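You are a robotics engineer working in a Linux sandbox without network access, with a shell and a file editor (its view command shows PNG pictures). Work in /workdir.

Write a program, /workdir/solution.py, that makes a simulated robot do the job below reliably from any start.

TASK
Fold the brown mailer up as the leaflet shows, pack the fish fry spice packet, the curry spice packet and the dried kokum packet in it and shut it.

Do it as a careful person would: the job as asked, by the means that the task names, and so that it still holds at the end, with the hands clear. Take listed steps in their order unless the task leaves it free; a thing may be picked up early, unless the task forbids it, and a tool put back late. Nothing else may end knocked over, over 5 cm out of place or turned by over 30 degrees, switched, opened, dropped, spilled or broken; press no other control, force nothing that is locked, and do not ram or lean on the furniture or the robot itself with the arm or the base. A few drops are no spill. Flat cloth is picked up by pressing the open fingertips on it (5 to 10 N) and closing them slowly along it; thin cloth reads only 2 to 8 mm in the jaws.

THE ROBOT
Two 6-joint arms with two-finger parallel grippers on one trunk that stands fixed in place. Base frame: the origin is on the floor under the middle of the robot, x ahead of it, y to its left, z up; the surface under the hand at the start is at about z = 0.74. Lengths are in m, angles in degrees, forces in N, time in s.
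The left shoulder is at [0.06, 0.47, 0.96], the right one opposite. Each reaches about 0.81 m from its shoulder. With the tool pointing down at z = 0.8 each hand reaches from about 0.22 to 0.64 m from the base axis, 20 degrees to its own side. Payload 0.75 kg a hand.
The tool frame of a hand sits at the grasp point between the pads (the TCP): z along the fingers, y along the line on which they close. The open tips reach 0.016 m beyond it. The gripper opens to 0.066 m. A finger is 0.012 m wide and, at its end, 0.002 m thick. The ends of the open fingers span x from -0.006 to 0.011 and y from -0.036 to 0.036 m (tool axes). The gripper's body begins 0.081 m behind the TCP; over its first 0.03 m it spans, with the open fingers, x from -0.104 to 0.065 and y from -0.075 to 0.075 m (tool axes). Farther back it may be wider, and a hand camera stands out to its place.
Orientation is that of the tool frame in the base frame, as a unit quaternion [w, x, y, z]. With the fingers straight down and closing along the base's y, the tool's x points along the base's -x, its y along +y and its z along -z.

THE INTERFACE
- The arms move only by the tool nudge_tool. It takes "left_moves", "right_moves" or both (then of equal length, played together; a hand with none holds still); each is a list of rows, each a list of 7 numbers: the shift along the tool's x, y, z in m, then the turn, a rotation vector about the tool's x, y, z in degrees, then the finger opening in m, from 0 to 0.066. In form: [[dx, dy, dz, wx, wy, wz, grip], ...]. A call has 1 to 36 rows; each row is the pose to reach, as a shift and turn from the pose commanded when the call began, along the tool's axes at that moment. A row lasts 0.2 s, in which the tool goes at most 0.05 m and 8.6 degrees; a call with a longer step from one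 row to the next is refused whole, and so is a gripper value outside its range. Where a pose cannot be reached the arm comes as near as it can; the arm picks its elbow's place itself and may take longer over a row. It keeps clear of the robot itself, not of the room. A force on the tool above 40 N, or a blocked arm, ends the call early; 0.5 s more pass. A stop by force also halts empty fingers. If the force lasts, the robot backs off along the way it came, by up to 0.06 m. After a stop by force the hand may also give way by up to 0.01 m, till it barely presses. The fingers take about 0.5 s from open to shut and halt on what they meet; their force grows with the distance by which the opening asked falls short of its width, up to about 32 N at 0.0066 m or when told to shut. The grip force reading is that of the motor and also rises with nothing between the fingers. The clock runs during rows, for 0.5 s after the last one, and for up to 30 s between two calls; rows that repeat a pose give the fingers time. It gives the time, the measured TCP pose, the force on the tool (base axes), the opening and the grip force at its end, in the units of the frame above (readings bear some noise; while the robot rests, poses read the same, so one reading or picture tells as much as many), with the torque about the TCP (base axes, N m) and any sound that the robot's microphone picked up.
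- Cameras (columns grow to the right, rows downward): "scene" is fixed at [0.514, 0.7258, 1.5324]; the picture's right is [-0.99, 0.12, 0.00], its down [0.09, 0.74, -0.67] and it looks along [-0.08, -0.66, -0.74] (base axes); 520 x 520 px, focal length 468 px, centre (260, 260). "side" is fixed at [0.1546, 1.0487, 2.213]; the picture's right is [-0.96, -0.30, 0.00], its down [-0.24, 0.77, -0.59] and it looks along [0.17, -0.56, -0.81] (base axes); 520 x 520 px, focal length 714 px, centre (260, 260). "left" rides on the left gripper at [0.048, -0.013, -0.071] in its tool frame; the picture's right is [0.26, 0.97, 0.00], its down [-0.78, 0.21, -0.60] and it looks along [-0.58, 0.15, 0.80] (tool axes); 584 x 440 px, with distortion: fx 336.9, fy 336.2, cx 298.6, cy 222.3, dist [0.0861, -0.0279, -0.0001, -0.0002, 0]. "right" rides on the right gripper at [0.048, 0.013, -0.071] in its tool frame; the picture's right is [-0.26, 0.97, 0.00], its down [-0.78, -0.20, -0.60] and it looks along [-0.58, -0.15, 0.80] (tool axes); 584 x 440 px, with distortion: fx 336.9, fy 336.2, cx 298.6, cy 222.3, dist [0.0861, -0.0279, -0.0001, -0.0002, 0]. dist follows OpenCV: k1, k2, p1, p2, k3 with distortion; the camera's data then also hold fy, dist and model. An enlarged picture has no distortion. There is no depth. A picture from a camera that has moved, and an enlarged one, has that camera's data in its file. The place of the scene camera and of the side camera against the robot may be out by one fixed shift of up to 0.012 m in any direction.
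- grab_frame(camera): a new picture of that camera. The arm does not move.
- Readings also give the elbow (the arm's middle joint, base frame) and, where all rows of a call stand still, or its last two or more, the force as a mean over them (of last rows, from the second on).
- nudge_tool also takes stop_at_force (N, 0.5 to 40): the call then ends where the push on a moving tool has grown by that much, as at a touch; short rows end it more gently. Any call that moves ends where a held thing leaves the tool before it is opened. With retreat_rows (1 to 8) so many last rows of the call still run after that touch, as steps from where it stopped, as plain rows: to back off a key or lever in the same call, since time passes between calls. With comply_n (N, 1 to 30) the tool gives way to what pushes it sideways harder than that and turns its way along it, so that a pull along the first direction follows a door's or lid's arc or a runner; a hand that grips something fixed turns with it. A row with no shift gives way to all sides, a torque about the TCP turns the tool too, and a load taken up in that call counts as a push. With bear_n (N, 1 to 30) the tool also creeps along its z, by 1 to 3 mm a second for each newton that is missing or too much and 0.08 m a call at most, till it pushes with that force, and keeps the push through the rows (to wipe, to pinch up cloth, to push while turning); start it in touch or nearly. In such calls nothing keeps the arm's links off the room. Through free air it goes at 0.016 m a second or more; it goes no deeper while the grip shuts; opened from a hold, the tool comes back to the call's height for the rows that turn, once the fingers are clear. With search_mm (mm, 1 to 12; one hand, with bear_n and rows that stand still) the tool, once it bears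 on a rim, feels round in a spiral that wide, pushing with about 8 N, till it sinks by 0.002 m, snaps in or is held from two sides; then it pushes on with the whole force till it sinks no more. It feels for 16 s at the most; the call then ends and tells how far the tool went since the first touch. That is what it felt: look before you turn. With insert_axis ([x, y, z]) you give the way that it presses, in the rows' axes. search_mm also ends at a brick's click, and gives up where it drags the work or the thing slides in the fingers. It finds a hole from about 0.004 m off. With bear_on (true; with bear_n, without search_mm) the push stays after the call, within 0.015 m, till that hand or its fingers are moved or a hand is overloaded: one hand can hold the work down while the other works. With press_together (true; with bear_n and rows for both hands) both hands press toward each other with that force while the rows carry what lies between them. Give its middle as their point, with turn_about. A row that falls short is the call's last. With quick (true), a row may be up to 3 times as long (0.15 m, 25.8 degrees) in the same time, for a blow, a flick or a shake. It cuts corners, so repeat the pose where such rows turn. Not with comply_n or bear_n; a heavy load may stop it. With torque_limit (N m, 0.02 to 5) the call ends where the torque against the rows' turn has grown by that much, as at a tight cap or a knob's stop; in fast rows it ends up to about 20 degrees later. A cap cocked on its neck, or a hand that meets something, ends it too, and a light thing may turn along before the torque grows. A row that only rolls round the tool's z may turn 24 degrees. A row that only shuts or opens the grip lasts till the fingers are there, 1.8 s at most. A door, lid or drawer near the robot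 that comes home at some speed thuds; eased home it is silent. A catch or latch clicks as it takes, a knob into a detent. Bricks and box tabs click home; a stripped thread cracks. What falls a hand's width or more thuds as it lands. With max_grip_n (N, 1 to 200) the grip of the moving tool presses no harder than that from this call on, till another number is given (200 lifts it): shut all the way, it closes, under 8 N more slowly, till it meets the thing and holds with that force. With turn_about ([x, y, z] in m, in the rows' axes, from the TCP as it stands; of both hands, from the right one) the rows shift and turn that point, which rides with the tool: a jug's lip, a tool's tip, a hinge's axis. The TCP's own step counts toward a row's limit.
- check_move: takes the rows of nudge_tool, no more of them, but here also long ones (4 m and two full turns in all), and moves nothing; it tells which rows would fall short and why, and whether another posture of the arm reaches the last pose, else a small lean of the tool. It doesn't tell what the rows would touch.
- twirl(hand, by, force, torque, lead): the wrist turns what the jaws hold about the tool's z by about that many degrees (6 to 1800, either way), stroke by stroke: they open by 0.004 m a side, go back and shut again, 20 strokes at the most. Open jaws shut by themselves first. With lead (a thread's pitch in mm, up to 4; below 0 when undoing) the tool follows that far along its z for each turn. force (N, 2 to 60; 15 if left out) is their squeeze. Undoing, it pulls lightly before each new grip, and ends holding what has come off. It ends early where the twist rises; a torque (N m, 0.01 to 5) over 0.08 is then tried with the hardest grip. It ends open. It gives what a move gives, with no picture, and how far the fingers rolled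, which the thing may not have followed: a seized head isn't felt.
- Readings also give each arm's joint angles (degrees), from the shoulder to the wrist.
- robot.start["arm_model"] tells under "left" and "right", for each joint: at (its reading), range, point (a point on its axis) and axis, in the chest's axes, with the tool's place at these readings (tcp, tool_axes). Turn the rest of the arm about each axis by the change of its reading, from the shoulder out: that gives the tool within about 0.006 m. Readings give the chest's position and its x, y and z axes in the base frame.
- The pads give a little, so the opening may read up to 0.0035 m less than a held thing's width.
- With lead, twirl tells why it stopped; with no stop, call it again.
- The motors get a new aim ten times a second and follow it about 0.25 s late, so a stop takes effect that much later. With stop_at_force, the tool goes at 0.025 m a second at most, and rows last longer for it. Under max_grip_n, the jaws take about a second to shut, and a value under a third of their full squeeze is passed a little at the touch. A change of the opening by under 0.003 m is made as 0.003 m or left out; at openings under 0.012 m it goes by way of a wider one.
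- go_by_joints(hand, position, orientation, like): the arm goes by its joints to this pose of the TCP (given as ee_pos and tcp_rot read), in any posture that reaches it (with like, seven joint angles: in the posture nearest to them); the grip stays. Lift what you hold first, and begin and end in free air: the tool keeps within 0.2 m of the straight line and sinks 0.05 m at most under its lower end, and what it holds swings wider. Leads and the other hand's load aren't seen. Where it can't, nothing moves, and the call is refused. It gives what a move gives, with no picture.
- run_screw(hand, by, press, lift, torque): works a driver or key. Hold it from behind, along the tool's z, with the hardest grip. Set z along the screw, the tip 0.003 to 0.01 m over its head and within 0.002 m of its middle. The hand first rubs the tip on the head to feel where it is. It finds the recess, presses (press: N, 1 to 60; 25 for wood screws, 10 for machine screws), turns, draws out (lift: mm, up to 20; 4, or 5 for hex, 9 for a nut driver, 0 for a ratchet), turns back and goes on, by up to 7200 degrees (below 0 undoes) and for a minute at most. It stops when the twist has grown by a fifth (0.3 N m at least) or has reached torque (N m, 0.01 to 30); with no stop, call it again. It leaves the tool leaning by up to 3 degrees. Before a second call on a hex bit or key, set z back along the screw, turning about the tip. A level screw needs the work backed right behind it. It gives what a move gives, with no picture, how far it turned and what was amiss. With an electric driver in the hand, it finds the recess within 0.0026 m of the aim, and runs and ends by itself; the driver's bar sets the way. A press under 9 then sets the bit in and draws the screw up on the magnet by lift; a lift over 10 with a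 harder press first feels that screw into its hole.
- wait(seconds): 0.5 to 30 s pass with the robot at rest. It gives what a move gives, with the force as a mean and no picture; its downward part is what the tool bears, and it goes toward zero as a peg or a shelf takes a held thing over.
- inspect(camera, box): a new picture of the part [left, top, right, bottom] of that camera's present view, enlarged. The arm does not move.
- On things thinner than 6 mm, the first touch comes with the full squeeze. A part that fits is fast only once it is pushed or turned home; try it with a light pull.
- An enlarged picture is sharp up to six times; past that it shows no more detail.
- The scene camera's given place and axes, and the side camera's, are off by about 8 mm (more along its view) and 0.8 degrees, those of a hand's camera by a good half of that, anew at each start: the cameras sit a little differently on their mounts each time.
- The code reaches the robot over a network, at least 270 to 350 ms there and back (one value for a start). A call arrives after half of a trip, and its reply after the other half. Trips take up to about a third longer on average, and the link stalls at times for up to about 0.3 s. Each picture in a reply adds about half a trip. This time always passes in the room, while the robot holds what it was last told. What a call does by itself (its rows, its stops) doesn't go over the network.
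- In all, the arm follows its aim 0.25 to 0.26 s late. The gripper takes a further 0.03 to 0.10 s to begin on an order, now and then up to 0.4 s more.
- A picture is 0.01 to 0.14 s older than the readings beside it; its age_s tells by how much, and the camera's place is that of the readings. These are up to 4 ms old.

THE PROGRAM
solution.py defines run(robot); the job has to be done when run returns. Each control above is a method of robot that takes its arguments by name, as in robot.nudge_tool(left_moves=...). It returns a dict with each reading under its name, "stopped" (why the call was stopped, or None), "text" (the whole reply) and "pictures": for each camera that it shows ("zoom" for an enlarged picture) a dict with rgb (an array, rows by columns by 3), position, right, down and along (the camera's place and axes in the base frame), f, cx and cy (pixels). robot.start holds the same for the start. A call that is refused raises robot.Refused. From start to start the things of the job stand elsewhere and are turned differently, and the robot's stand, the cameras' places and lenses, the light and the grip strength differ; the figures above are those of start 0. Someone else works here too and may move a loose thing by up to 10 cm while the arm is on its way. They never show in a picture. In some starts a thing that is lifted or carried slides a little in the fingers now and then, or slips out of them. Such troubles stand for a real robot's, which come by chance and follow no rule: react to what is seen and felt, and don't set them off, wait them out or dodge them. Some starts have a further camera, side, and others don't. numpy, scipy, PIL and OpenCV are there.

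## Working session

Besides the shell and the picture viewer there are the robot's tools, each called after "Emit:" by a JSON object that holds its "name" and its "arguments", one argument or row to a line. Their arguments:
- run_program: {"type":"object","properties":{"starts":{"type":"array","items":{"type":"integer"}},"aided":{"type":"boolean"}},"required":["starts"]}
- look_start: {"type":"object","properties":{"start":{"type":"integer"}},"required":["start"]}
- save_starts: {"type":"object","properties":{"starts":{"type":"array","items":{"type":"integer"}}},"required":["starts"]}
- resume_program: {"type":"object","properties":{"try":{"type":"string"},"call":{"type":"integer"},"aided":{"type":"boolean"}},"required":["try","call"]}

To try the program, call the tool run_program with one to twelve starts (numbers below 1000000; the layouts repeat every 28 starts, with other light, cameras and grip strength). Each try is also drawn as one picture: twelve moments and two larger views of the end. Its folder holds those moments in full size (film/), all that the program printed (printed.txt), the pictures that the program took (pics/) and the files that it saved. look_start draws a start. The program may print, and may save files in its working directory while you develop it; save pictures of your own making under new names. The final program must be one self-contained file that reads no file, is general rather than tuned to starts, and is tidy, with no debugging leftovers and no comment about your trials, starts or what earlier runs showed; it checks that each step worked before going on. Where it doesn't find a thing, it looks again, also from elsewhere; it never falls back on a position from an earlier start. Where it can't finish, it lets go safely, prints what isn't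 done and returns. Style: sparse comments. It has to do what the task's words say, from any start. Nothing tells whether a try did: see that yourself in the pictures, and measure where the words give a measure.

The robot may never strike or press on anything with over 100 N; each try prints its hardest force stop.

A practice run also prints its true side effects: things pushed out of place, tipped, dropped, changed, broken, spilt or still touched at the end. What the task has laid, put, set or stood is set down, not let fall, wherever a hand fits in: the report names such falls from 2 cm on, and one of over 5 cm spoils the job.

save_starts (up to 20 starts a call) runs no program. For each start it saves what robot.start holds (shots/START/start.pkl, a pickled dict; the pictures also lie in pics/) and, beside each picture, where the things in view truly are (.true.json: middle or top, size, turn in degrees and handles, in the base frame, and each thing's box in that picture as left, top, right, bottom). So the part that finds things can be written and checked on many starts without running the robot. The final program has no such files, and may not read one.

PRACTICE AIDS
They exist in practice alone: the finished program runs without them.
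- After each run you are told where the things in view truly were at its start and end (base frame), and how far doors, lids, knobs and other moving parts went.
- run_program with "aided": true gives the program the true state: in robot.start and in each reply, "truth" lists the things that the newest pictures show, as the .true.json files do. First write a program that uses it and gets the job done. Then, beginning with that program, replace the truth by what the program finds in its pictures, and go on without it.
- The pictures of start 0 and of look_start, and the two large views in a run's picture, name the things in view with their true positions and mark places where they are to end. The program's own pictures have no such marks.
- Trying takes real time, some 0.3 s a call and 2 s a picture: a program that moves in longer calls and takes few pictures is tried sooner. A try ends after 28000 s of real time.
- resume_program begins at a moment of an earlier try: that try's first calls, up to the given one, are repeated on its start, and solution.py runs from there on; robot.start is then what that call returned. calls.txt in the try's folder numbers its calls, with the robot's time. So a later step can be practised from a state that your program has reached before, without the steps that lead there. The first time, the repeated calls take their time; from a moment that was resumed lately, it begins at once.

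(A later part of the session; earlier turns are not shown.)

```bash
cd /workdir && cat src/a_core.py src/b_model.py src/z_dev.py
```

```text
"""Folds a roll-end mailer, packs three packets into it and shuts it."""
import re
from itertools import product

import cv2
import numpy as np
from scipy.linalg import block_diag
from scipy.ndimage import gaussian_filter1d, minimum_filter1d
from scipy.optimize import least_squares
from scipy.spatial.transform import Rotation

TABLE = 0.74
OPEN = 0.066
TIP = np.array([0.0028, 0, 0.016])
UP = np.array([0.0, 0.0, 1.0])


class Trouble(Exception):
    """A step that could not be done."""


def rot(vector):
    return cv2.Rodrigues(np.asarray(vector, float))[0]


def rotvec(matrix):
    return Rotation.from_matrix(matrix).as_rotvec()


def rot_y(degrees):
    c, s = np.cos(np.radians(degrees)), np.sin(np.radians(degrees))
    return np.array([[c, 0, s], [0, 1, 0], [-s, 0, c]])


def rot_z(degrees):
    c, s = np.cos(np.radians(degrees)), np.sin(np.radians(degrees))
    return np.array([[c, -s, 0], [s, c, 0], [0, 0, 1]])


def tool(heading, tilt=0, roll=0):
    """Tool axes: the fingers lean out of the vertical by tilt, towards heading."""
    return rot_z(heading) @ rot_y(180 - tilt) @ rot_z(roll)


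def lowest(axes):
    """How far a fingertip's lowest corner lies under its middle."""
    return np.abs(axes[2, :2]) @ [0.0047, 0.002]


def clear_of_stand(p, axes):
    """Whether the gripper's body keeps off the robot's stand."""
    corners = p + np.array(list(product((-0.03, 0.06), (-0.075, 0.075), (-0.081, -0.115)))) @ axes.T
    return np.maximum(corners[:, 0] - 0.175, corners[:, 2] - 0.835).min() > 0


def between(a, b, step, turn):
    """Poses (position, axes, opening) after a, up to b, in even steps."""
    w = rotvec(a[1].T @ b[1])
    n = int(np.ceil(max(1, np.linalg.norm(b[0] - a[0]) / step, np.degrees(np.linalg.norm(w)) / turn)))
    return [(a[0] + (b[0] - a[0]) * t, a[1] @ rot(w * t), a[2] + (b[2] - a[2]) * t)
            for t in np.arange(1, n + 1) / n]


# ---------------------------------------------------------------- arms

class Arm:
    """One arm, with its sag, joint friction and softness allowed for."""

    UPPER, BEND, FORE, HAND = 0.30594, 11.31, 0.3, 0.1996
    LOW = np.array([-172, -100, 5, -172, 8, -172])
    HIGH = np.array([172, 68, 175, 172, 123, 172])
    STIFFNESS = np.array([1.1, 5.5, 4.3, 1.0, 1.0, 0.2])

    def __init__(self, rig, name):
        self.rig, self.name = rig, name
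        self.side = 1 if name == 'left' else -1
        self.shoulder = np.array([0.06, 0.47 * self.side, 0.96])
        self.error = np.zeros(9)
        self.way = np.zeros(6)
        self.reset(min(OPEN, self.width()))

    def reset(self, grip):
        self.sent, self.aim = (*self.reading(), grip), (*self.read(), grip)
        self.q = self.strained = self.joints()
        self.push, self.unsure = np.zeros(3), True

    def reading(self):
        w, x, y, z = self.rig.state[self.name + '_tcp_rot']
        return np.array(self.rig.state[self.name + '_ee_pos']), Rotation.from_quat([x, y, z, w]).as_matrix()

    def read(self, error=None):
        """Where the tool truly is, given the errors of the six joint readings and of the shoulder's place."""
        error = self.error if error is None else error
        p, axes = self.reading()
        (a, plain), (b, true) = self.links(self.joints())[:2], self.links(self.joints() + error[:6])[:2]
        return p + b - a + error[6:], true @ plain.T @ axes

    def tip(self, finger=0):
        """Where one fingertip, or the middle between both, truly is."""
        p, axes = self.read()
        return p + axes @ (TIP + [0, self.side * finger * self.width() / 2, 0])

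    def joints(self):
        return np.delete(self.rig.state[self.name + '_joint angles'], 2)

    def width(self):
        return self.rig.state[self.name + '_width']

    def force(self):
        return np.array(self.rig.state[self.name + '_contact_force'])

    def links(self, q):
        """Tool position and axes, and each joint's point and axis."""
        waist = rot_z(-self.side * q[0])
        upper = waist @ rot_y(q[1])
        fore = upper @ rot_y(q[2])
        rolled = fore @ rot_z(-self.side * q[3])
        axes = rolled @ rot_y(q[4]) @ rot_z(-self.side * q[5])
        elbow = self.shoulder + upper @ [0.06, 0, 0.3]
        wrist = elbow + fore[:, 2] * self.FORE
        points = np.array([self.shoulder, self.shoulder, elbow, wrist, wrist, wrist])
        spins = np.array([-self.side * UP, waist[:, 1], waist[:, 1], -self.side * fore[:, 2],
                          rolled[:, 1], -self.side * axes[:, 2]])
        return wrist + axes[:, 2] * self.HAND, axes, points, spins

    def solve(self, p, axes, slack=0):
        """Joint readings for a true tool pose, or None; the last joint may stay short by slack."""
        d = p - self.error[6:] - axes[:, 2] * self.HAND - self.shoulder
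        span = np.linalg.norm(d)
        if not 0.12 < span < self.UPPER + self.FORE - 0.006:
            return None
        heading = np.degrees(np.arctan2(d[1], d[0]))
        slope = np.degrees(np.arccos(d[2] / span))
        upper, fore = (np.degrees(np.arccos((a * a + span * span - b * b) / (2 * a * span)))
                       for a, b in ((self.UPPER, self.FORE), (self.FORE, self.UPPER)))
        lift = slope - upper - self.BEND
        m = (rot_z(heading) @ rot_y(slope + fore)).T @ axes
        a, b, c = np.degrees([np.arctan2(m[1, 2], m[0, 2]), np.arccos(np.clip(m[2, 2], -1, 1)),
                              np.arctan2(m[2, 1], -m[2, 0])])
        q = np.array([-self.side * heading, lift, slope + fore - lift, -self.side * a, b, -self.side * c])
        q -= self.error[:6]
        q[5] = np.clip(q[5], -170, 170) if abs(q[5]) < 170 + slack else q[5]
        return q if np.all((q > self.LOW) & (q < self.HIGH)) else None

    def nearest(self, p, axes):
        """Joint readings for a pose, with the tool leaning a little about its tip where that is needed to reach."""
        tip = p + axes @ TIP
        spin = np.cross(axes[:, 2], tip - self.shoulder)
        for lean in np.arange(0, 12, 0.5):
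            leaning = rot(spin * np.radians(lean) / np.linalg.norm(spin)) @ axes
            q = self.solve(tip - leaning @ TIP, leaning, 9)
            if q is not None:
                if lean or abs(q[5]) == 170: say('LEAN', self.name, lean, q[5].round(), tip.round(2))  #dev
                return q
        raise Trouble(f'the {self.name} hand cannot reach {p.round(2)}')

    def pointing(self, tip):
        """An easy pose with the shut fingers' tip at a point."""
        out = (tip - self.shoulder)[:2]
        axes = tool(np.degrees(np.arctan2(out[1], out[0])), np.interp(np.linalg.norm(out), (0.45, 0.72), (8, 40)))
        return tip - axes @ TIP, axes, 0.0

    def viewing(self, point, heading, slant, distance):
        """Pose from which the hand's camera sees a point between the open fingers."""
        axes = tool(heading, slant - 27)
        p = point - axes @ (np.array([-0.455, 0.117 * self.side, 0.883]) * distance + [0.048, -0.013 * self.side, -0.071])
        wrist = p - axes[:, 2] * self.HAND - self.shoulder
        out = np.linalg.norm(wrist[:2])
        excess = 1 - np.clip(out, 0.165, np.sqrt(0.58 ** 2 - wrist[2] ** 2)) / out
        return p - wrist * [excess, excess, 0], axes, OPEN

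    def command(self, pose, push):
        """The pose to ask for so that the arm rests at pose and pushes with push."""
        q = self.nearest(*pose[:2])
        p, _, points, spins = self.links(q)
        lever = np.cross(spins, p - points)
        strained = q + lever @ push / self.STIFFNESS
        self.way = np.clip(self.way + (strained - self.strained) / 0.1, -1, 1)
        self.q, self.strained = q, strained
        elbow, wrist, hand = (np.hypot(*(x - self.shoulder)[:2]) for x in (points[2], points[3], p))
        load = 0.4 * elbow + 0.4 * wrist + 0.2 * hand
        sag = np.array([0, 3.35 * load, 1.35 * (0.7 * wrist + 0.3 * hand - elbow),
                        -1.5 * lever[3, 2], -lever[4, 2], 0])
        friction = np.array([0.15, 0.05 + 2 * load, 0.43, 0.18, 0.2, 0.18])
        return (*self.links(strained - sag + friction * self.way)[:2], pose[2])

    def rows(self, poses, push=(0, 0, 0), step=0.035, turn=7.5, dwell=0):
        """Rows through the poses; the push goes over evenly into the new one."""
        path = [self.aim]
        for pose in poses:
            path += between(path[-1], pose, step, turn)
        quick = 3 if step > 0.05 else 1
        rows = [self.sent]
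        for i, pose in enumerate(path[1:], 1):
            now = self.push + (np.array(push) - self.push) * i / (len(path) - 1)
            rows += between(rows[-1], self.command(pose, now), 0.049 * quick, 8.5 * quick)
        self.aim, self.sent, self.push = path[-1], rows[-1], np.array(push, float)
        return rows[1:] + rows[-1:] * round(dwell / 0.2)

    def go(self, *poses, **options):
        self.rig.go({self: poses}, **options)

    def settle(self):
        """Work off an error that friction has left, by stepping aside and back."""
        error = self.read()[0] - self.aim[0]
        if np.linalg.norm(error) > 0.002:
            self.go(self.shifted(-error * 0.005 / np.linalg.norm(error)), self.aim, step=0.003)

    def grip(self, opening, force=200):
        self.rig.play({self: (self.sent, self.rows([self.shifted(grip=opening)], self.push, dwell=0.4))}, max_grip_n=force)

    def shifted(self, shift=(0, 0, 0), grip=None):
        return self.aim[0] + shift, self.aim[1], self.aim[2] if grip is None else grip

    def route(self, pose):
        """Poses on the straight way in joint space to a pose."""
        goal = self.nearest(*pose[:2])
        n = int(np.abs(goal - self.q).max() / 17) + 1
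        poses = []
        for t in np.arange(1, n + 1) / n:
            p, axes = self.links(self.q + (goal - self.q) * t + self.error[:6])[:2]
            p += self.error[6:]
            p[2] = max(p[2], min(pose[0][2], self.aim[0][2]))
            poses.append((p, axes, pose[2]))
        return poses

    def travel(self, pose):
        self.rig.travel({self: pose})

    def jump(self, pose):
        """Go by joints, after which the commanded pose is known exactly."""
        p, axes, _ = self.command(pose, np.zeros(3))
        x, y, z, w = map(float, Rotation.from_matrix(axes).as_quat())
        self.rig.call('go_by_joints', hand=self.name, position=p.tolist(), orientation=[w, x, y, z],
                      like=np.insert(self.q, 2, 0).tolist())
        self.sent, self.aim, self.push = (p, axes, self.aim[2]), (*pose[:2], self.aim[2]), np.zeros(3)
        self.unsure = False
        self.rig.log([self])  #dev


class Rig:
    """The robot's two arms and its latest readings."""

    def __init__(self, robot):
        self.robot, self.state = robot, robot.start
        self.left, self.right = Arm(self, 'left'), Arm(self, 'right')
        self.clicks = 0

    def call(self, control, **arguments):
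        try:
            self.state = getattr(self.robot, control)(**arguments)
        except self.robot.Refused as refusal:
            self.restart(self.left, self.right)
            raise Trouble(f'a move was refused: {refusal}') from None

    def restart(self, *stopped):
        """A stop leaves both arms slack: go on from their readings, and let the other hand press again."""
        pressing = {arm: (arm.aim, arm.push) for arm in (self.left, self.right) if arm not in stopped and arm.push.any()}
        for arm in (self.left, self.right):
            arm.reset(arm.aim[2])
        for arm, (aim, push) in pressing.items():
            arm.go(aim, push=push)

    def play(self, moves, **options):
        """Play the rows of one or both arms: {arm: (pose commanded before, rows)}."""
        count = max(len(rows) for _, rows in moves.values())
        left = {arm: [start] + rows + rows[-1:] * (count - len(rows)) for arm, (start, rows) in moves.items()}
        while count > 0:
            call = {arm.name + '_moves': [
                [*map(float, (*(axes.T @ (q - p)), *np.degrees(rotvec(axes.T @ r)), np.clip(grip, 0, OPEN)))]
                for q, r, grip in rows[:36]] for arm, ((p, axes, _), *rows) in left.items()}
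            self.call('nudge_tool', **call, **options)
            self.log(moves)  #dev
            self.clicks += 'click' in self.state.get('heard', '')
            short = {arm: text for arm in left for key, text in self.state.items() if arm.name + ' hand out of reach' in key}
            for arm in short:
                arm.unsure = True
            stop = self.state['stopped']
            if not stop:
                done = min([int(re.search(r'\d+', text)[0]) for text in short.values()], default=36)
                left = {arm: rows[done:] for arm, rows in left.items()}
            elif 'left the tool' in stop:
                row = int(re.search(r'row (\d+)', stop)[1])
                left = {arm: left[arm][max(1, row - 1):] if arm in left else [arm.sent] * (count + 2 - max(2, row))
                        for arm in (self.left, self.right)}
                left = {arm: [(*arm.reading(), rows[0][2])] + rows for arm, rows in left.items()}
            else:
                self.restart(*moves)
                raise Trouble('a move was cut short')
            count = min(map(len, left.values())) - 1

    def go(self, paths, push=(0, 0, 0), **options):
        """Move one or both arms through their poses: {arm: poses}."""
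        self.play({arm: (arm.sent, arm.rows(poses, push[arm] if isinstance(push, dict) else push, **options))
                   for arm, poses in paths.items()})

    def travel(self, goals):
        """Move one or both arms quickly through free air: {arm: pose}."""
        self.play({arm: (arm.sent, arm.rows(arm.route(pose), step=0.09, turn=22, dwell=0.2))
                   for arm, pose in goals.items()}, quick=True)
        for arm in goals:
            if arm.unsure or np.linalg.norm(arm.read()[0] - arm.aim[0]) > 0.009:
                note('jump', arm.name, arm.unsure, ((arm.read()[0] - arm.aim[0]) * 1e3).round())  #dev
                arm.jump(arm.aim)


# ---------------------------------------------------------------- the mailer's shape

def die_cut():
    """Panels of the flat blank: parent, a point on the crease, its axis, outline.

    The frame's origin is the middle of the base; x runs from front to back, y to the left.
    """
    def rect(x0, x1, y0, y1):
        return [(x0, y0), (x1, y0), (x1, y1), (x0, y1)]

    panels = {
        'base': (None, None, None, rect(-0.0515, 0.0515, -0.103, 0.103)),
        'front': ('base', (-0.0515, 0), (0, 1), rect(-0.125, -0.0515, -0.1, 0.1)),
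        'back': ('base', (0.0515, 0), (0, -1), rect(0.0515, 0.125, -0.1, 0.1)),
        'lid': ('back', (0.125, 0), (0, -1), rect(0.125, 0.224, -0.0924, 0.0924)),
        'tuck': ('lid', (0.224, 0), (0, -1), [(0.224, -0.088), (0.272, -0.088), (0.286, -0.082), (0.292, -0.068),
                                              (0.292, 0.068), (0.286, 0.082), (0.272, 0.088), (0.224, 0.088)]),
    }
    ear = [(0.0545, 0.1), (0.1225, 0.1), (0.1225, 0.12), (0.105, 0.148), (0.0545, 0.148)]
    for n, s in (('l', 1), ('r', -1)):
        for name, parent, outline in (
                ('fe', 'front', [(-x, y) for x, y in ear]),
                ('be', 'back', ear),
                ('out', 'base', rect(-0.053, 0.053, 0.1032, 0.1763)),
                ('top', n + 'out', rect(-0.049, 0.049, 0.1763, 0.1833)),
                ('in', n + 'top', [(-0.049, 0.1833), (0.049, 0.1833), (0.0465, 0.2555), (-0.0465, 0.2555)]),
                ('wing', 'lid', [(0.127, 0.0924), (0.217, 0.0924), (0.194, 0.156), (0.17, 0.155), (0.143, 0.126)])):
            panels[n + name] = (parent, (0, s * outline[0][1]), (s, 0), [(x, s * y) for x, y in outline])
    return panels


PANELS = die_cut()
HALF = 0.0015


def frames(angles):
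    """Turn and shift of each panel, for crease angles in degrees."""
    result = {'base': (np.eye(3), UP * HALF)}
    for name, (parent, point, axis, _) in PANELS.items():
        if parent:
            axes, shift = result[parent]
            turn, point = rot(np.radians(angles.get(name, 0)) * np.array([*axis, 0])), np.array([*point, 0])
            result[name] = (axes @ turn, shift + axes @ (point - turn @ point))
    return result


def on(angles, name, x, y, z=0.0):
    """Where a point of the flat blank gets to."""
    axes, shift = frames(angles)[name]
    return axes @ [x, y, z] + shift
import pickle, sys, traceback, base64
np.set_printoptions(precision=4,suppress=True,linewidth=200)
LOG=open('log.txt','w'); NOTE=open('notes.txt','w'); SHOTS=[]; CALLS=[]; T={}; SEEN=[]; BEFORE=[]; CHECK={}
SHORT={'front wall':'front','back wall':'back','lid':'lid','tuck flap':'tuck'}
for _s in('left','right'): SHORT.update({f'{_s} {a}':_s[0]+b for a,b in(('front ear','fe'),('back ear','be'),('outer wall','out'),('wall top','top'),('inner wall','in'),('lid wing','wing'))})
KNOWN={'stopped','text','clock','chest position','chest axes','pictures','truth','stops so far'}
def say(*a): print(*a,file=LOG,flush=True)
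def note(*a): say('##',*a); print(*a,file=NOTE,flush=True)
def absorb(r):
    if r.get('truth'): SEEN[:]=[]
    for t in r.get('truth') or []:
        n=t['name'].replace('brown mailer ',''); n=SHORT.get(n,n); T[n]=t; SEEN.append(n)
def tangles(): return ' '.join('%s=%.0f'%(n,T[n]['now']) for n in sorted(SEEN) if abs(T[n].get('now',0))>1.5)
def tframe():
    m=T['brown mailer']; return np.array([*m['centre'][:2],TABLE]),(m['yaw']+90+90)%180-90
def tbox(): return '%.0f %.0f %.0f %.0f/%.0f'%(*(np.array(T['brown mailer']['centre'])-[0,0,.7415])*1e3,tframe()[1],T['brown mailer'].get('tilt',0)) if 'brown mailer' in SEEN else ''
def tfind(k): return next((t for n,t in T.items() if n.startswith(k) and n in SEEN),None)
def terr(k,x):
    t=tfind(k); return '?' if t is None else '%.0f %.0f %.0f %.0f'%(*(x[:3]-t['centre'])*1e3,(x[3]-t['yaw']+90)%180-90)
def tpack(k):
    t=tfind(k)
    if t is None or 'brown mailer' not in T: return ''
    c,y=tframe(); return 'in box %s yaw %.0f tilt %.0f'%((rot_z(-y)@(t['centre']-c)*1e3).round(),(t['yaw']-y)%180,t['tilt'])
class Spy:
    def __init__(s,robot): s.r=robot; s.start=robot.start; s.Refused=robot.Refused; s.last=robot.start; absorb(robot.start)
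    def __getattr__(s,name):
        def call(**k):
            r=getattr(s.r,name)(**k); absorb(r); d={a:b for a,b in r.items() if a not in('pictures','text')}; d['call']=(name,k); CALLS.append(d)
            if 'left_ee_pos' in r: s.last=d
            for p in r.get('pictures',{}).values(): SHOTS.append(dict(cam=k.get('camera'),box=k.get('box'),pic=p,r={a:b for a,b in s.last.items() if a!='pictures'},n=len(CALLS),T={n:T[n] for n in SEEN}))
            return r
        return call
def _log(s,arms):
    r=s.state
    for a in arms: say(len(CALLS),'%.0fs'%r['clock'],a.name[0],(a.read()[0]*1e3).round().astype(int),((a.read()[0]-a.aim[0])*1e3).round().astype(int),'F',a.force().round().astype(int),'w%.1f'%(a.width()*1e3),r['stopped'] or '',*[f'{k}: {v}' for k,v in r.items() if k not in KNOWN and not k.startswith(('left','right'))],'|',tbox(),tangles())
    for k,v in r.items():
        if 'out of reach' in k: note(len(CALLS),'REACH',k[:5],v[:150])
Rig.log=_log
def _mark(s,tag,cam=None):
    if cam: s.rig.robot.grab_frame(camera=cam)
    note(len(CALLS),tag,'|',tbox(),tangles())
Job.mark=_mark
def _report(s,arm):
    d=(s.pose-[*tframe()[0][:2],tframe()[1]])*[1e3,1e3,1] if 'brown mailer' in SEEN else s.pose*[1e3,1e3,1]; sd=np.sqrt(np.diag(s.cov))[33:]
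    A=[f"{n}={a:.0f}"+(f"({T[n]['now']:.0f})" if n in SEEN else '')+('?'*int(e>3)) for (n,a),e in zip(s.angles.items(),sd) if abs(a)>2.5 or n in SEEN and abs(T[n]['now'])>2.5]
    note(len(CALLS),'look',arm.name[0],'/'.join(map(str,s.scores)),'%.0f %.0f %.1f'%tuple(d),*A)
Scene.report=_report
def zoom(job,cam='side',size=.22):
    P=job.pics; cam=cam if cam in P else 'scene'; c=P[cam]; d=job.place([0,0,.06])-c['position']; z=d@c['along']; u=c['f']*(d@c['right'])/z+c['cx']; v=c['f']*(d@c['down'])/z+c['cy']; w=min(250,c['f']*size/z)
    u=np.clip(u,w,520-w); v=np.clip(v,w,520-w); job.rig.robot.inspect(camera=cam,box=[int(u-w),int(v-w),int(u+w),int(v+w)])
def _plain(o): return {k:v for k,v in vars(o).items() if k not in('rig','scene','left','right','picture','mounted','robot','latest')}
def checkpoint(j,name):
    st={k:v for k,v in j.rig.state.items() if k not in('pictures','text','truth','arm_model')}
    CHECK[name]=pickle.dumps(dict(n=len(CALLS),job=_plain(j),scene=_plain(j.scene),left=_plain(j.left),right=_plain(j.right),state=st,mounted=[a.name for a in j.scene.mounted]))
    pickle.dump(CHECK,open('check.pkl','wb')); note(len(CALLS),'%.0fs'%st['clock'],'>>',name)
WANT=dict(back_wall=dict(back=62),front_wall=dict(front=55),left_ears=dict(lfe=75,lbe=75),left_side=dict(lout=75),left_latch=dict(ltop=70,back=85),
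          right_ears=dict(rfe=75,rbe=75),right_flap=dict(rout=8),right_side=dict(rout=75),right_latch=dict(rtop=70),fold_tuck=dict(tuck=50),left_wing=dict(lwing=85),right_wing=dict(rwing=85),shut=dict(lid=85,tuck=80))
def run(robot):
    try:
        spy=Spy(robot); skip=None; troubles=0
        if RESUME:
            c=pickle.loads(base64.b64decode(RESUME[1])); spy.start=spy.last=c['state']; j=Job(spy); skip=RESUME[0]; CALLS.extend([None]*c['n'])
            for o,k in((j,'job'),(j.scene,'scene'),(j.left,'left'),(j.right,'right')): vars(o).update(c[k])
            j.scene.mounted={getattr(j,h) for h in c['mounted']}
        else: j=Job(spy); j.pics={k:{a:b for a,b in p.items() if a!='rgb'} for k,p in robot.start['pictures'].items()}
        for task,steps in Job.TASKS.items():
            again=''
            while True:
                try:
                    if again and task!='find the mailer': checkpoint(j,'trouble'+again); j.take_stock()
                    for f in steps:
                        if skip and f.__name__!=skip: continue
                        skip=None
                        checkpoint(j,f.__name__+again)
                        if f.__name__==STOP: return
                        f(j)
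                        bad=[(n,T[n]['now']) for n,lo in WANT.get(f.__name__,{}).items() if n in SEEN and T[n]['now']<lo]
                        if bad: note('BAD',bad); zoom(j)
                        if j.rig.state['clock']>1500: raise Exception('too long')
                    break
                except Trouble as e:
                    note('TROUBLE',str(e)[:200],[(f.name,f.lineno) for f in traceback.extract_tb(e.__traceback__)][1:]); print('TROUBLE',e); zoom(j)
                    troubles+=1; again=str(troubles)
                    if troubles>TRIES: raise
        j.rig.travel({a:j.park(a) for a in(j.left,j.right)}); checkpoint(j,'end')
    except Exception as e:
        note('FAILED',repr(e)[:200],[(f.name,f.lineno) for f in traceback.extract_tb(e.__traceback__)][1:]); print('FAILED',repr(e)[:100])
    finally: pickle.dump(SHOTS,open('shots.pkl','wb')); pickle.dump(CALLS,open('log.pkl','wb')); pickle.dump(BEFORE,open('before.pkl','wb'))
```

```bash
cd /workdir && cat src/c_sight.py src/d_packets.py
```

```text
# ---------------------------------------------------------------- fitting shapes to pictures

class Picture:
    """A camera picture as brightness and warmth of colour, with the dark robot masked out."""

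    def __init__(self, shot):
        self.rgb = shot['rgb']
        self.place = np.array(shot['position'], float)
        self.axes = np.column_stack([shot['right'], shot['down'], shot['along']])
        self.focal = np.array([shot['f'], shot.get('fy', shot['f'])])
        self.centre = np.array([shot['cx'], shot['cy']]) - 0.5
        self.bend = shot.get('dist', (0, 0))[:2]
        self.logs = np.log(cv2.GaussianBlur(self.rgb.astype(np.float32), (0, 0), 0.7) + 4)
        self.light = self.logs.mean(2)
        self.warm = self.logs[..., 0] - self.logs[..., 2]
        tint = np.maximum(0, cv2.GaussianBlur(self.warm, (0, 0), 2) - np.percentile(self.warm, 20) - 0.05)
        dark = (self.light + 3 * tint < np.percentile(self.light, 75) - 0.9).astype(np.uint8)
        dark = cv2.morphologyEx(dark, cv2.MORPH_OPEN, np.ones((7, 7)))
        self.free = 1 - cv2.dilate(dark, np.ones((9, 9))).astype(np.float32)

    def pixels(self, points):
        """Where points given in the camera's axes appear."""
        flat = points[..., :2] / np.maximum(points[..., 2:], 1e-3)
        square = np.minimum((flat ** 2).sum(-1, keepdims=True), 1.5)
        return flat * (1 + self.bend[0] * square + self.bend[1] * square ** 2) * self.focal + self.centre

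    def hide(self, points):
        """Mask out a solid whose corners are given in the camera's axes."""
        hull = cv2.convexHull(self.pixels(points).round().astype(np.int32))
        cv2.fillConvexPoly(self.free, hull, 0)
        cv2.polylines(self.free, [hull], True, 0, 7)

    def sample(self, layer, pixels):
        flat = pixels.reshape(len(pixels), -1, 2).astype(np.float32)
        values = cv2.remap(layer, flat[..., 0], flat[..., 1], cv2.INTER_LINEAR)
        return values.reshape(pixels.shape[:-1] + layer.shape[2:])

    def across(self, ends, normals, offsets, *layers):
        """Mean profiles of the layers across line pieces."""
        line = ends[:, :1] + (ends[:, 1:] - ends[:, :1]) * np.linspace(0, 1, 9)[:, None]
        grid = line[:, :, None] + (offsets[..., None] * normals[:, None])[:, None]
        return [self.sample(layer, grid).mean(1) for layer in layers]


def drop(profiles, width):
    """Height of a downward step at each place of the profiles."""
    return -2.5 * width * gaussian_filter1d(profiles, width, axis=1, order=1)


def dip(profiles, width):
    return 2.8 * width ** 2 * gaussian_filter1d(profiles, width, axis=1, order=2)


def peaks(scores, offsets, count=5):
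    """Offsets and heights of each profile's highest peaks."""
    before, here, after = scores[:, :-2], scores[:, 1:-1], scores[:, 2:]
    heights = np.where((here > before) & (here >= after) & (before > 0) & (after > 0), here, 0)
    places = offsets[:, 1:-1] + (offsets[:, 1:2] - offsets[:, :1]) * (before - after) / np.minimum(
        2 * (before - 2 * here + after), -1e-6)
    best = np.argsort(-heights, 1)[:, :count]
    return np.take_along_axis(places, best, 1), np.take_along_axis(heights, best, 1)


def associate(slopes, places, odds, noise, mean, cov, beam=60):
    """Kalman filter over the pieces that follows the likeliest choices among their peaks."""
    means, covs, scores = mean[None], cov[None], np.zeros(1)
    for i in np.argsort(-odds.max(1) ** 2 / (odds.sum(1) + 1)):
        gains = covs @ slopes[i]
        spread = (gains @ slopes[i] + noise[i] ** 2)[:, None]
        errors = places[i] - (means @ slopes[i])[:, None]
        options = np.log(odds[i] + 1e-9) - errors ** 2 / (2 * spread) - np.log(2 * np.pi * spread) / 2
        options = np.column_stack([options, np.full(len(means), MISSED)])
        settled = spread < 4 * noise[i] ** 2
        options[settled & (options < options.max(1, keepdims=True))] = -np.inf
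        options += scores[:, None]
        best = np.argsort(-options.ravel())[:beam]
        parent, choice = np.divmod(best[options.ravel()[best] > options.max() - 25], options.shape[1])
        step = gains[parent] / spread[parent] * (choice < odds.shape[1])[:, None]
        means = means[parent] + step * errors[parent, choice % odds.shape[1]][:, None]
        covs = covs[parent] - step[:, :, None] * gains[parent][:, None]
        scores = options[parent, choice]
    return means[0], covs[0], scores[0]


MISSED = -0.7


def fit(picture, shape, mean, cov, limit=60, rounds=3):
    """Improve an estimate so that the shape's lines lie on those of the picture.

    shape(x) picks line pieces and returns a function that gives their ends in the camera's axes,
    a point on the inner side of each, and a function that rates profiles across them.
    """
    x, result = mean, (mean, cov, 0.0)
    for turn in range(rounds):
        ends_at, inner, rate = shape(x)
        points = ends_at(x)
        ends = picture.pixels(points)
        middle, run = ends.mean(1), ends[:, 1] - ends[:, 0]
        length = np.linalg.norm(run, axis=1)
        normals = run[:, ::-1] * [1, -1] / (length[:, None] + 1e-9)
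        normals *= np.where(((picture.pixels(inner) - middle) * normals).sum(1) > 0, -1, 1)[:, None]
        slopes = np.column_stack([((picture.pixels(ends_at(x + 1e-5 * e)).mean(1) - middle) * normals).sum(1) / 1e-5
                                  for e in np.eye(len(x))])
        doubt = np.sqrt(((slopes @ cov) * slopes).sum(1))
        reach = np.clip(3 * doubt, 5, limit) if turn < rounds - 1 else np.full(len(doubt), 5)
        spacing = np.clip(0.0008 * picture.focal[0] / np.maximum(points[:, :, 2].mean(1), 0.02), 1, 2.5)
        offsets = spacing[:, None] * np.arange(-reach.max() - 6, reach.max() + 7)
        scores, worth, noise = rate(ends, normals, offsets)
        scores = scores * (np.abs(offsets) < (reach + 3 * spacing)[:, None])
        places, heights = peaks(scores, offsets)
        odds = worth[:, None] * np.minimum(heights, 1.3) ** 2 * np.minimum(length / 15, 1)[:, None]
        use = (points[:, :, 2].min(1) > 0.03) & (length > 4) & (odds.max(1) > 0.5)
        if not use.any():
            break
        step, after, score = associate(slopes[use], places[use], odds[use], (noise * spacing)[use], mean - x, cov)
        picture.shown = ends, normals, use, places, odds, slopes @ step  #dev
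        x = x + step
        result = x, after, score
    return result


def cut_lines():
    """Short pieces of the blank's edges and creases: panel, both ends, outward direction, is a crease."""
    pieces = []
    for index, (name, (_, _, _, outline)) in enumerate(PANELS.items()):
        corners = np.array(outline)
        hinges = [(np.array(point), np.array(axis)) for other, (parent, point, axis, _) in PANELS.items()
                  if parent and name in (other, parent)]
        for a, b in zip(corners, np.roll(corners, -1, 0)):
            length = np.linalg.norm(b - a)
            way = (b - a) / length
            out = way[::-1] * [1, -1]
            out *= np.sign(out @ (a - corners.mean(0)))
            crease = [i for i, (point, axis) in enumerate(hinges) if abs(axis @ out) < 1e-6 and abs((a - point) @ out) < 1e-3]
            if length < 0.018 or crease and (name == 'base' or crease[0] > 0):
                continue
            cuts = np.linspace(0.003, length - 0.003, max(1, round(length / 0.024)) + 1)
            pieces += [(index, [a + way * s, a + way * t], out, bool(crease)) for s, t in zip(cuts, cuts[1:])]
    base = list(PANELS).index('base')
    pieces += [(base, [(-0.009, y), (0.009, y)], (0, np.sign(y)), True) for y in (SLOT, -SLOT)]
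    panel, ends, out, crease = map(np.array, zip(*pieces))
    return panel, np.pad(ends, ((0, 0), (0, 0), (0, 1))), np.pad(out, ((0, 0), (0, 1))), crease


SLOT = 0.0972
LINES = cut_lines()


def depths(rays, axes, shifts):
    """How far along the rays, in their own lengths, each panel is met."""
    result = np.full((len(PANELS), len(rays)), np.inf)
    for i, (_, _, _, outline) in enumerate(PANELS.values()):
        t = (shifts[i] @ axes[i][:, 2]) / (rays @ axes[i][:, 2] + 1e-12)
        local = ((rays * t[:, None] - shifts[i]) @ axes[i])[:, None, :2] - outline
        sides = np.roll(outline, -1, 0) - np.array(outline)
        turns = np.sign(sides[:, 0] * local[..., 1] - sides[:, 1] * local[..., 0])
        inside = (np.abs(turns.sum(1)) == len(outline)) & (t > 0)
        result[i, inside] = t[inside]
    return result


def mailer_shape(picture, placed, angles):
    """The mailer's visible lines; placed(x) gives each panel's axes and shift in the camera's axes."""
    def shape(x):
        panel, ends, out, crease = LINES
        bend = np.clip(np.r_[0, angles(x)][panel], -100, 100) * crease
        axes, shifts = placed(x)
        middle = np.einsum('nij,nj->ni', axes[panel], ends.mean(1)) + shifts[panel]
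        outward = np.einsum('nij,nj->ni', axes[panel], out)
        facing = -np.sign((axes[panel][:, :, 2] * middle).sum(1))
        distance = np.linalg.norm(middle, axis=1)
        seen = depths(middle, axes, shifts).min(0) > 1 - 0.005 / distance
        backed = np.isfinite(depths(middle + outward * 0.004, axes, shifts).min(0))
        slant = -(outward * middle).sum(1) / distance * ~crease
        mitre = UP - out * np.tan(np.radians(bend / 2))[:, None]
        pick = np.r_[np.flatnonzero(seen), np.flatnonzero(seen & (slant > 0.25))]
        cut = np.arange(len(pick)) >= seen.sum()
        side = np.where((slant[pick] > 0) & ~cut, -1, 1) * facing[pick]
        ends = ends[pick] + (side[:, None] * HALF * mitre[pick])[:, None]
        panel, crease, backed, bent = panel[pick], crease[pick], backed[pick], np.abs(bend[pick]) > 20
        raised = (middle[pick] - shifts[0]) @ axes[0][:, 2] > 0.004

        def ends_at(y):
            axes, shifts = placed(y)
            return np.einsum('nij,nkj->nki', axes[panel], ends) + shifts[panel][:, None]

        def rate(pixels, normals, offsets):
            light, warm, free = picture.across(pixels, normals, offsets, picture.light, picture.warm, picture.free)
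            outline = (1.5 * drop(warm, 1.6) - 0.5 * drop(warm, 4.5)) / 0.18
            line = dip(light, 1.8) / np.where(crease, 0.06, 0.15)[:, None]
            step = drop(light, 1.2) / 0.2
            outline = np.maximum(outline, step / 4 * raised[:, None])
            scores = np.select([kind[:, None] for kind in (cut, crease & bent, crease, backed)],
                               [0.6 * step, 0.5 * line + 1.5 * np.abs(step), line, np.maximum(line, np.abs(step))], outline)
            scores = scores * (minimum_filter1d(free, 5, axis=1) > 0.8)
            return scores, np.where(crease | backed | cut, 15, 40), np.where(backed & ~crease, 1.3, 0.9)

        return ends_at, (middle - outward * 0.004)[pick], rate
    return shape


def finger_edge(side, front, outer, back):
    """Point on one of an open finger's four long edges, so far back from its tip, in the tool's axes."""
    return [0.0075 + 0.215 * back if front else -0.002 - 0.346 * back,
            side * (0.0357 + 0.4 * back if outer else 0.033 + 0.092 * back), 0.016 - back]


def finger_shape(picture, seen):
    """The outline of the open fingers; seen(x, points) takes points from the tool's axes to the camera's."""
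    ends = []
    for side in (1, -1):
        ends += [[finger_edge(side, edge, edge, back + step) for step in (0.001, 0.008)]
                 for edge in (True, False) for back in (0, 0.008, 0.016, 0.024)]
        ends += [[(x + step, side * 0.033, 0.016) for step in (0, 0.0038)] for x in (-0.001, 0.0028)]
    ends = np.array(ends)
    back = 0.02 - ends[:, :, 2].mean(1)
    inner = np.column_stack([np.full(len(ends), 0.003), np.sign(ends[:, 0, 1]) * (0.034 + 0.2 * back), 0.016 - back])

    def rate(pixels, normals, offsets):
        light, = picture.across(pixels, normals, offsets, picture.light)
        within = ((pixels > 3) & (pixels < np.array(picture.light.shape[::-1]) - 4)).all((1, 2))
        return -drop(light, 1.0) / 0.7 * within[:, None], np.full(len(light), 60), np.full(len(light), 0.8)

    return lambda x: (lambda y: seen(y, ends), seen(x, inner), rate)


def covered(picture, axes, shifts):
    """Warmth of the unmasked pixels within the outline of panels that are given in the camera's axes."""
    mask = np.zeros(picture.free.shape, np.uint8)
    for (_, _, _, outline), turn, shift in zip(PANELS.values(), axes, shifts):
        cv2.fillConvexPoly(mask, picture.pixels(outline @ turn[:, :2].T + shift).round().astype(np.int32), 1)
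    return picture.warm[(mask * picture.free > 0.5) & (picture.light > np.percentile(picture.light, 75) - 0.6)]


def find_mailer(picture, place, axes, angles, guess, shift, turn):
    """The place and turn near a guess at which the mailer's outline best matches a picture."""
    panel, ends, out, crease = LINES
    pick = ~crease | (np.abs(np.r_[0, list(angles.values())][panel]) > 20)
    turns, shifts = (np.array(a)[panel[pick]] for a in zip(*frames(angles).values()))
    layers = np.dstack([cv2.GaussianBlur(picture.warm, (0, 0), 2), picture.free])

    def rate(pose, xs, width):
        spots = np.array([(pose[0] + x, pose[1] + y, TABLE) for x in xs for y in xs]) - place
        inner, outer = (picture.sample(layers, picture.pixels(
            (spots @ axes)[:, None] + (np.einsum('nij,nj->ni', turns, (ends.mean(1) + d * out)[pick]) + shifts)
            @ rot_z(pose[2]).T @ axes)) for d in (-width, width))
        scores = (np.clip(inner[..., 0] - outer[..., 0], -0.2, 0.2) * inner[..., 1] * outer[..., 1]).sum(1)
        return scores.max(), (*(spots[scores.argmax()] + place)[:2], pose[2])

    def best(pose, shift, turn, width):
        return sorted((rate((*pose[:2], pose[2] + yaw), np.arange(-shift, shift + 1e-6, width), width)
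                       for yaw in np.arange(-turn, turn + 1, 400 * width)), reverse=True)

    return np.array(max(best(pose, 0.012, 4, 0.004)[0] for _, pose in best(guess, shift, turn, 0.012)[:4])[1])


class Scene:
    """One joint estimate of the arms' and cameras' errors, the mailer's place and its creases' angles."""

    CREASES = list(PANELS)[1:]
    ARM = [0.4, 0.4, 0.5, 2.5, 2.5, 2.5] + [0.0025] * 3 + [0.005] * 3 + [0.005] * 3
    JITTER = [0.0008] * 3 + [0.003] * 3
    POSE = slice(30, 33)

    def __init__(self, rig):
        self.rig = rig
        self.cov = np.diag(self.ARM * 2 + [1, 1, 90] + [0.2] * len(self.CREASES)) ** 2
        self.x = np.zeros(len(self.cov))
        self.mounted, self.level = set(), {}

    @property
    def pose(self):
        return self.x[self.POSE].copy()

    @property
    def angles(self):
        return dict(zip(self.CREASES, self.x[33:]))

    def assume(self, index, value, doubt):
        self.x[index] = value
        self.cov[index] = self.cov[:, index] = 0
        self.cov[index, index] = doubt ** 2

    def expect(self, doubt, **angles):
        for name, angle in angles.items():
            self.assume(33 + self.CREASES.index(name), angle, doubt)

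    def expect_pose(self, pose=None, shift=0.006, turn=2.5):
        for i, (value, doubt) in enumerate(zip(self.pose if pose is None else pose, (shift, shift, turn))):
            self.assume(30 + i, value, doubt)

    def camera(self, arm, picture):
        """Functions of the estimate: the camera's place and axes in the tool's frame and in the room."""
        p, axes = arm.reading()
        place, turned = axes.T @ (picture.place - p), axes.T @ picture.axes
        first = 0 if arm.side > 0 else 15

        def on_tool(x):
            return place + x[first + 9:first + 12], rot(x[first + 12:first + 15]) @ turned

        def in_room(x):
            (p, axes), (c, view) = arm.read(x[first:first + 9]), on_tool(x)
            jitter = np.r_[x[len(self.x):], np.zeros(6)]
            return p + axes @ c + jitter[:3], rot(jitter[3:6]) @ axes @ view

        return on_tool, in_room

    def snap(self, arm):
        """Take a picture with the fingers open; the first ones also show how the camera sits on the hand."""
        picture = Picture(self.rig.robot.grab_frame(camera=arm.name)['pictures'][arm.name])
        on_tool, in_room = self.camera(arm, picture)

        def seen(x, points):
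            place, axes = on_tool(x)
            return (points - place) @ axes

        if arm not in self.mounted:
            x, cov, score = fit(picture, finger_shape(picture, seen), self.x, self.cov)
            note(f'fingers {score:.0f}')  #dev
            if score > 25:
                self.x, self.cov = x, cov
                self.mounted.add(arm)
        for side in (1, -1):
            picture.hide(seen(self.x, np.array([finger_edge(side, front, outer, back) for front in (True, False)
                                                for outer in (True, False) for back in (0, 0.055)])))
        self.latest = picture, in_room
        return self.latest

    def packet(self, name, height):
        """Fit a packet to the latest picture."""
        picture, in_room = self.latest
        return find_packet(picture, *in_room(self.x), name, height)

    def loosen(self):
        """Allow for the mailer having shifted and its raised panels having settled."""
        raised = [on(self.angles, name, *np.mean(PANELS[name][3], 0))[2] > 0.004 for name in self.CREASES]
        self.cov += np.diag(np.r_[np.zeros(30), 0.003, 0.003, 1, 3 * np.array(raised)]) ** 2

    def look(self, arm, shift=0.11, turn=28, **guesses):
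        """Fit the mailer to a new picture from this hand, and tell whether it was made out.

        It may have gone by shift and turn. Guesses give for some creases a row of angles to start from, the likeliest last.
        """
        picture, in_room = self.snap(arm)
        n, fits, before = len(self.x), [], (self.x, self.cov)

        def placed(x):
            place, axes = in_room(x)
            yaw, origin = rot_z(x[32]), np.array([x[30], x[31], TABLE])
            turns, shifts = map(np.array, zip(*frames(dict(zip(self.CREASES, x[33:]))).values()))
            return axes.T @ yaw @ turns, (shifts @ yaw.T + origin - place) @ axes

        BEFORE.append(dict(x=self.x.copy(), cov=self.cov.copy(), shot=len(SHOTS) - 1, guesses=dict(guesses, shift=shift, turn=turn), level=dict(self.level)))  #dev
        starts = [dict(zip(guesses, angles)) for angles in zip(*guesses.values())] or [{}]
        spot = find_mailer(picture, *in_room(self.x), {**self.angles, **starts[-1]}, self.pose, shift, turn)
        far = np.abs((spot - self.pose) / [0.005, 0.005, 2.5]).max() > 1
        for moved, angles in product((False, True) if far else (False,), starts):
            self.x, self.cov = (a.copy() for a in before)
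            self.expect(9, **angles)
            if moved:
                self.expect_pose(spot, 0.02, 3)
            x, cov, score = fit(picture, mailer_shape(picture, placed, lambda x: x[33:n]), np.r_[self.x, np.zeros(6)],
                                block_diag(self.cov, np.diag(self.JITTER) ** 2), 25 if moved else 60)
            warmth = covered(picture, *placed(x))
            card = np.clip((warmth - self.level.get(arm.name, -np.inf)) / 0.05, -1, 1).sum() / 400
            fits.append((score + card * (arm.name in self.level) - 12 * moved, score, x[:n], cov[:n, :n], warmth))
            fits[-1] += (getattr(picture, 'shown', None), moved)  #dev
        _, score, x, cov, warmth = max(fits, key=lambda result: result[0])[:5]
        self.scores = ['%s%.0f' % ('m' * f[-1], f[0] - max(fits, key=lambda result: result[0])[0] + score) for f in fits]  #dev
        self.picture, self.score, picture.shown, self.card = picture, score, *max(fits, key=lambda result: result[0])[5:]  #dev
        found = score >= 24
        self.x, self.cov = (x, cov) if found else before
        if found:
            self.level[arm.name] = np.percentile(warmth, 35) - 0.085
            self.rig.left.error, self.rig.right.error = x[:9], x[15:24]
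        self.report(arm)  #dev
        return found


# ---------------------------------------------------------------- the packets

PACKETS = {'fish fry': (1.15, 0.1), 'curry': (0.15, 1.6), 'dried kokum': (0.45, -0.6)}
PACKET = np.array([0.1, 0.056, 0.016])
CORNERS = np.array([(x, y, z) for x in (-0.5, 0.5) for y in (-0.5, 0.5) for z in (-0.5, 0.5)]) * PACKET


def packet_outlines(picture, name, strength):
    """Outline pixels of the largest patches that have a packet's colour."""
    chroma = -np.diff(picture.logs, axis=2)
    chroma -= np.median(chroma[picture.free > 0.5], 0)
    colour = np.array(PACKETS[name])
    along, aside = (chroma @ way / (colour @ colour) for way in (colour, colour[::-1] * [1, -1]))
    bright = picture.logs.max(2) > np.percentile(picture.light, 75) - 1.6
    mask = ((along > strength) & (np.abs(aside) < 0.4 * along) & bright).astype(np.uint8)
    mask = cv2.medianBlur(mask, 3)
    _, labels = cv2.connectedComponents(cv2.dilate(mask, np.ones((7, 7))))
    sizes = np.bincount(labels[mask > 0], minlength=1)
    for label in np.argsort(-sizes)[:3]:
        if sizes[label] > 150:
            hull = cv2.convexHull(cv2.findNonZero(mask * (labels == label)))
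            filled = cv2.fillConvexPoly(np.zeros_like(mask), hull, 1)
            yield cv2.findContours(filled, cv2.RETR_EXTERNAL, cv2.CHAIN_APPROX_NONE)[0][0][:, 0].astype(float)


def find_packet(picture, place, axes, name, height):
    """A flat-lying packet's (x, y, z, yaw) and the share of its outline that fits."""
    best = None, 0
    for outline in (*packet_outlines(picture, name, 0.45), *packet_outlines(picture, name, 0.22)):
        flat = first = (outline - picture.centre) / picture.focal
        for _ in range(3):
            flat = flat + first - (picture.pixels(np.c_[flat, np.ones(len(flat))]) - picture.centre) / picture.focal
        rays = np.c_[flat, np.ones(len(flat))] @ axes.T
        if rays[:, 2].max() > -0.2:
            continue
        ground = place + rays * ((height - place[2]) / rays[:, 2:])
        middle, sides, yaw = cv2.minAreaRect(ground[:, :2].astype(np.float32))
        if not (0.035 < max(sides) < 0.16 and 0.1 < middle[0] < 0.85 and abs(middle[1]) < 0.7):
            continue

        def misses(x):
            corners = picture.pixels((x[:3] + CORNERS @ rot_z(x[3]).T - place) @ axes)
            hull = corners[cv2.convexHull(corners.astype(np.float32), returnPoints=False)[:, 0]]
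            edges = np.roll(hull, -1, 0) - hull
            lengths = np.linalg.norm(edges, axis=1)
            normals = edges[:, ::-1] * [1, -1] / lengths[:, None]
            return ((outline[:, None] - hull) * normals).sum(2).max(1) + 1, np.abs(edges).max(1).sum()

        for turn in (yaw, yaw + 90):
            x = least_squares(lambda x: np.r_[misses(x)[0], np.full(30, (x[2] - height) / 0.01)], [*middle, height, turn],
                              x_scale=[0.001, 0.001, 0.002, 1], loss='cauchy', f_scale=1.5, max_nfev=30).x
            errors, perimeter = misses(x)
            share = (np.abs(errors) < 2.5).sum() / perimeter
            if share > best[1]:
                best = x, share
    return best
```

```bash
cd /workdir && cat nt; cat lg; grep -v "^.*>> " runs/069_start13/notes.txt | sed -E 's/ (tuck|[lr]wing|rfe)=[^ ]*//g' | cut -c1-200 | tail -60
```

```text
#!/bin/bash
for d in $(ls -d /workdir/runs/${1}* | tail -${2:-1}); do echo "== $(basename $d)"; sed 's/  */ /g; s/\[ /[/g; s/ \]/]/g; s/\b0\./\./g' $d/notes.txt | cut -c1-260; done
#!/bin/bash
d=$(ls -d /workdir/runs/* | tail -1); [ -n "$2" ] && d=$(ls -d /workdir/runs/$2* | tail -1)
tail -n +${1:-1} $d/log.txt | sed 's/  */ /g; s/\[ /[/g; s/ \]/]/g; s/\b0\./\./g' | cut -c1-300
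29 pried -8.1/1.8 1.4/3.4 39.2/48.0 | 303 240 0 1/0
32 look l 46/35/41/m30/m11/m27 -2 1 -0.2
37 pried -8.0/2.1 0.5/2.8 34.3/47.9 | 306 241 0 0/1
40 look l 38/47/47/m28/m32/m32 -1 2 -0.4
45 look l 44 -1 3 -0.5
hold off [-2.  1.  3.]
48 pinched 2.1 | 305 238 -1 0/0
50 farthest w 2.1 | 300 239 -1 2/0 back=89 lid=2
56 look l 93/98/98/m43/m82/m85 -2 3 -0.3 back=41(41)
63 look l 40/m102 -1 2 0.6 back=39
70 look l 107/m95 -1 2 0.2 back=37
77 look l 114/m101 0 3 0.6 back=37
81 look l 112 -0 2 0.6 back=37(37)
hold off [ 2. -3.  3.]
84 pinched 2.1 | 390 233 0 -5/0 back=37
86 farthest w 2.1 | 388 235 -1 -3/0 lbe=-28 lid=-46 rbe=-28
92 look l 66/124/119 -0 2 0.3 back=75(75) lid=-23(-23) lbe=-16 rbe=-13(-12)
95 look l 124 -1 2 0.4 back=75(75) lid=-23 lbe=-15 rbe=-13(-12)
hold off [ 1. -5.  3.]
98 pinched 2.1 | 386 232 0 -3/0 back=76 lbe=-12 lid=-23 rbe=-12
100 farthest w 2.1 | 386 232 -1 -3/0 lbe=-46 lid=-50 rbe=-46
106 look l 69/124/123 -1 2 0.5 back=78(78) lid=-26(-26) lbe=-24 rbe=-23(-22)
113 look l 126 -0 1 0.7 back=78 lid=-25 lbe=-24(-22) rbe=-22(-22)
117 look l 129 -1 1 0.7 back=78(78) lid=-26 lbe=-25 rbe=-22(-22)
hold off [-2. -2.  3.]
120 pinched 2.1 | 394 235 0 -5/0 back=78 lbe=-22 lid=-26 rbe=-22
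122 farthest w 2.1 | 394 235 -1 -5/0 lbe=-54 lid=-52 rbe=-54
128 look l 67/140/140 -1 2 -0.0 back=83(83) lid=-29(-29) lbe=-31 rbe=-29(-28)
133 look l 113 1 1 0.0 back=81(80) lid=-30(-28) lbe=-32? rbe=-30(-28)
hold off [-3. -1.  4.]
138 pried -8.9/1.3 1.5/2.0 28.4/44.4 | 393 231 -1 -3/0 back=80 lfe=65 rbe=-28
141 look l 97/102/103 -0 2 -0.2 back=81(80) lid=-31(-28)? lfe=29(30) lbe=-32? rbe=-30(-28)?
144 pinched 2.1 | 392 231 -1 -3/0 back=80 lfe=50 rbe=-28
145 farthest w 6.6 | 397 231 2 -5/1 back=80 front=41 lfe=44 rbe=-28 rout=2
150 look l 72/114 -1 2 0.3 front=19(19) back=80(80) lid=-29(-28) lfe=30(31) lbe=-31 rbe=-29(-28)
154 look l 118 -2 2 0.3 front=20(19) back=80(80) lid=-28(-28) lfe=30(31) lbe=-31 rbe=-29(-28)
hold off [ 3. -6.  5.]
159 front held | 412 227 0 -10/0 back=81 front=129 lbe=-28 lfe=3 lid=-28 rbe=-27
163 look l -53/-50/-20/-18/m31/m91/m105/m102 1 -0 0.4 front=76(75) back=81(81) lid=-28(-28) lfe=10(14) lbe=-30 rbe=-28(-27)
172 look l 129/m116 -0 1 0.4 front=75 back=80 lid=-27 lfe=11(14) lbe=-30(-28) rbe=-27(-27)
175 look l 154 -0 1 0.3 front=76 back=81 lid=-28 lfe=9(14) lbe=-29 rbe=-27(-27)?
178 front pinched 2.4 | 390 236 0 -5/0 back=78 front=89 lfe=14 rbe=-27
180 look l 137 -0 1 0.2 front=89(89) back=79(78) lid=-28 lfe=14(14) lbe=-29 rbe=-26(-27)?
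183 flap pinched 3.8 | 390 234 0 -6/0 back=86 front=90 lbe=172 lfe=14 rbe=-27
184 flap free | 390 234 0 -6/0 back=87 front=90 lbe=94 lfe=14 rbe=-27
187 flap pinched 3.8 | 392 233 0 -7/0 back=86 front=90 lbe=94 lfe=172 rbe=-27
188 flap free | 392 233 0 -7/0 back=86 front=90 lbe=94 lfe=94 rbe=-27
190 look l 136 0 -0 0.3 front=90(90) back=87(86) lid=-27(-27) lfe=97(94) lbe=94 rbe=-26(-27)?
195 pried -8.5/2.0 -0.4/2.1 48.0/71.3 | 392 233 -1 -7/0 back=86 front=90 lbe=94 lfe=94 lin=61 ltop=11 rbe=-27
198 look l 29/52/52/m8/m35/m34 0 1 0.5 front=91(90) back=88(86) lid=-31(-27) lfe=96(94) lbe=93 ltop=5? lin=22(27)? rbe=-27(-27)?
201 rolled | 392 233 -1 -7/0 back=86 front=90 lbe=90 lfe=90 lin=139 lout=90 ltop=15 rbe=-27
203 pinched up [-19.9 106.5  13.2] low [-19.9  98.1  13.1] F [ 2. -2. -1.] click 0 | 392 234 0 -6/0 back=86 front=90 lbe=90 lfe=90 lin=122 lout=90 ltop=58 rbe=-27
205 pushed up [-21.  116.9  19.8] low [-21.2  97.3  19.8] F [ 0. -6. -5.] click 0 | 390 235 0 -5/0 back=86 front=90 lbe=90 lfe=90 lin=123 lout=90 ltop=56 rbe=-27
206 dragged up [-20.9 117.9  11.8] low [-21.1  98.3  11.9] F [ 0. -6.  4.] click 0 | 390 235 -1 -5/0 back=86 front=90 lbe=90 lfe=90 lin=120 lout=90 ltop=60 rbe=-27
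208 hover up [ 30.7 101.8  89.3] low [-10.5  89.2  67.5] F [-2. -7.  3.] click 0 | 390 235 -1 -5/0 back=86 front=90 lbe=89 lfe=89 lid=-27 lin=110 lout=88 ltop=34
209 landed up [ 31.3 103.2  81.1] low [-9.6 91.1 59.4] F [-3. -8.  9.] click 0 | 390 235 -1 -5/0 back=86 front=90 lbe=90 lfe=90 lid=-27 lin=126 lout=90 ltop=43
210 closed up [ 32.4 100.3  80.1] low [-9.5 92.  57.5] F [-2. -7.  9.] click 0 | 390 236 -1 -5/0 back=86 front=90 lbe=90 lfe=90 lid=-27 lin=124 lout=90 ltop=50
211 pressed up [ 32.5 100.3  77.6] low [-11.1  92.1  54.4] F [-4. -9. 31.] click 0 | 390 236 -1 -5/0 back=86 front=89 lbe=89 lfe=89 lid=-27 lin=105 lout=90 ltop=70
212 closed up [30.4 98.8 78.1] low [-11.8  93.8  56. ] F [ 2. -9. -2.] click 0 | 389 236 0 -5/0 back=86 front=89 lbe=90 lfe=90 lid=-27 lin=111 lout=90 ltop=69
213 pressed up [30.3 98.5 74.5] low [-13.2  93.7  51.7] F [ -3. -11.  23.] click 1 | 389 236 -1 -5/0 back=88 front=89 lbe=89 lfe=89 lid=-27 lin=86 lout=90 ltop=95
```

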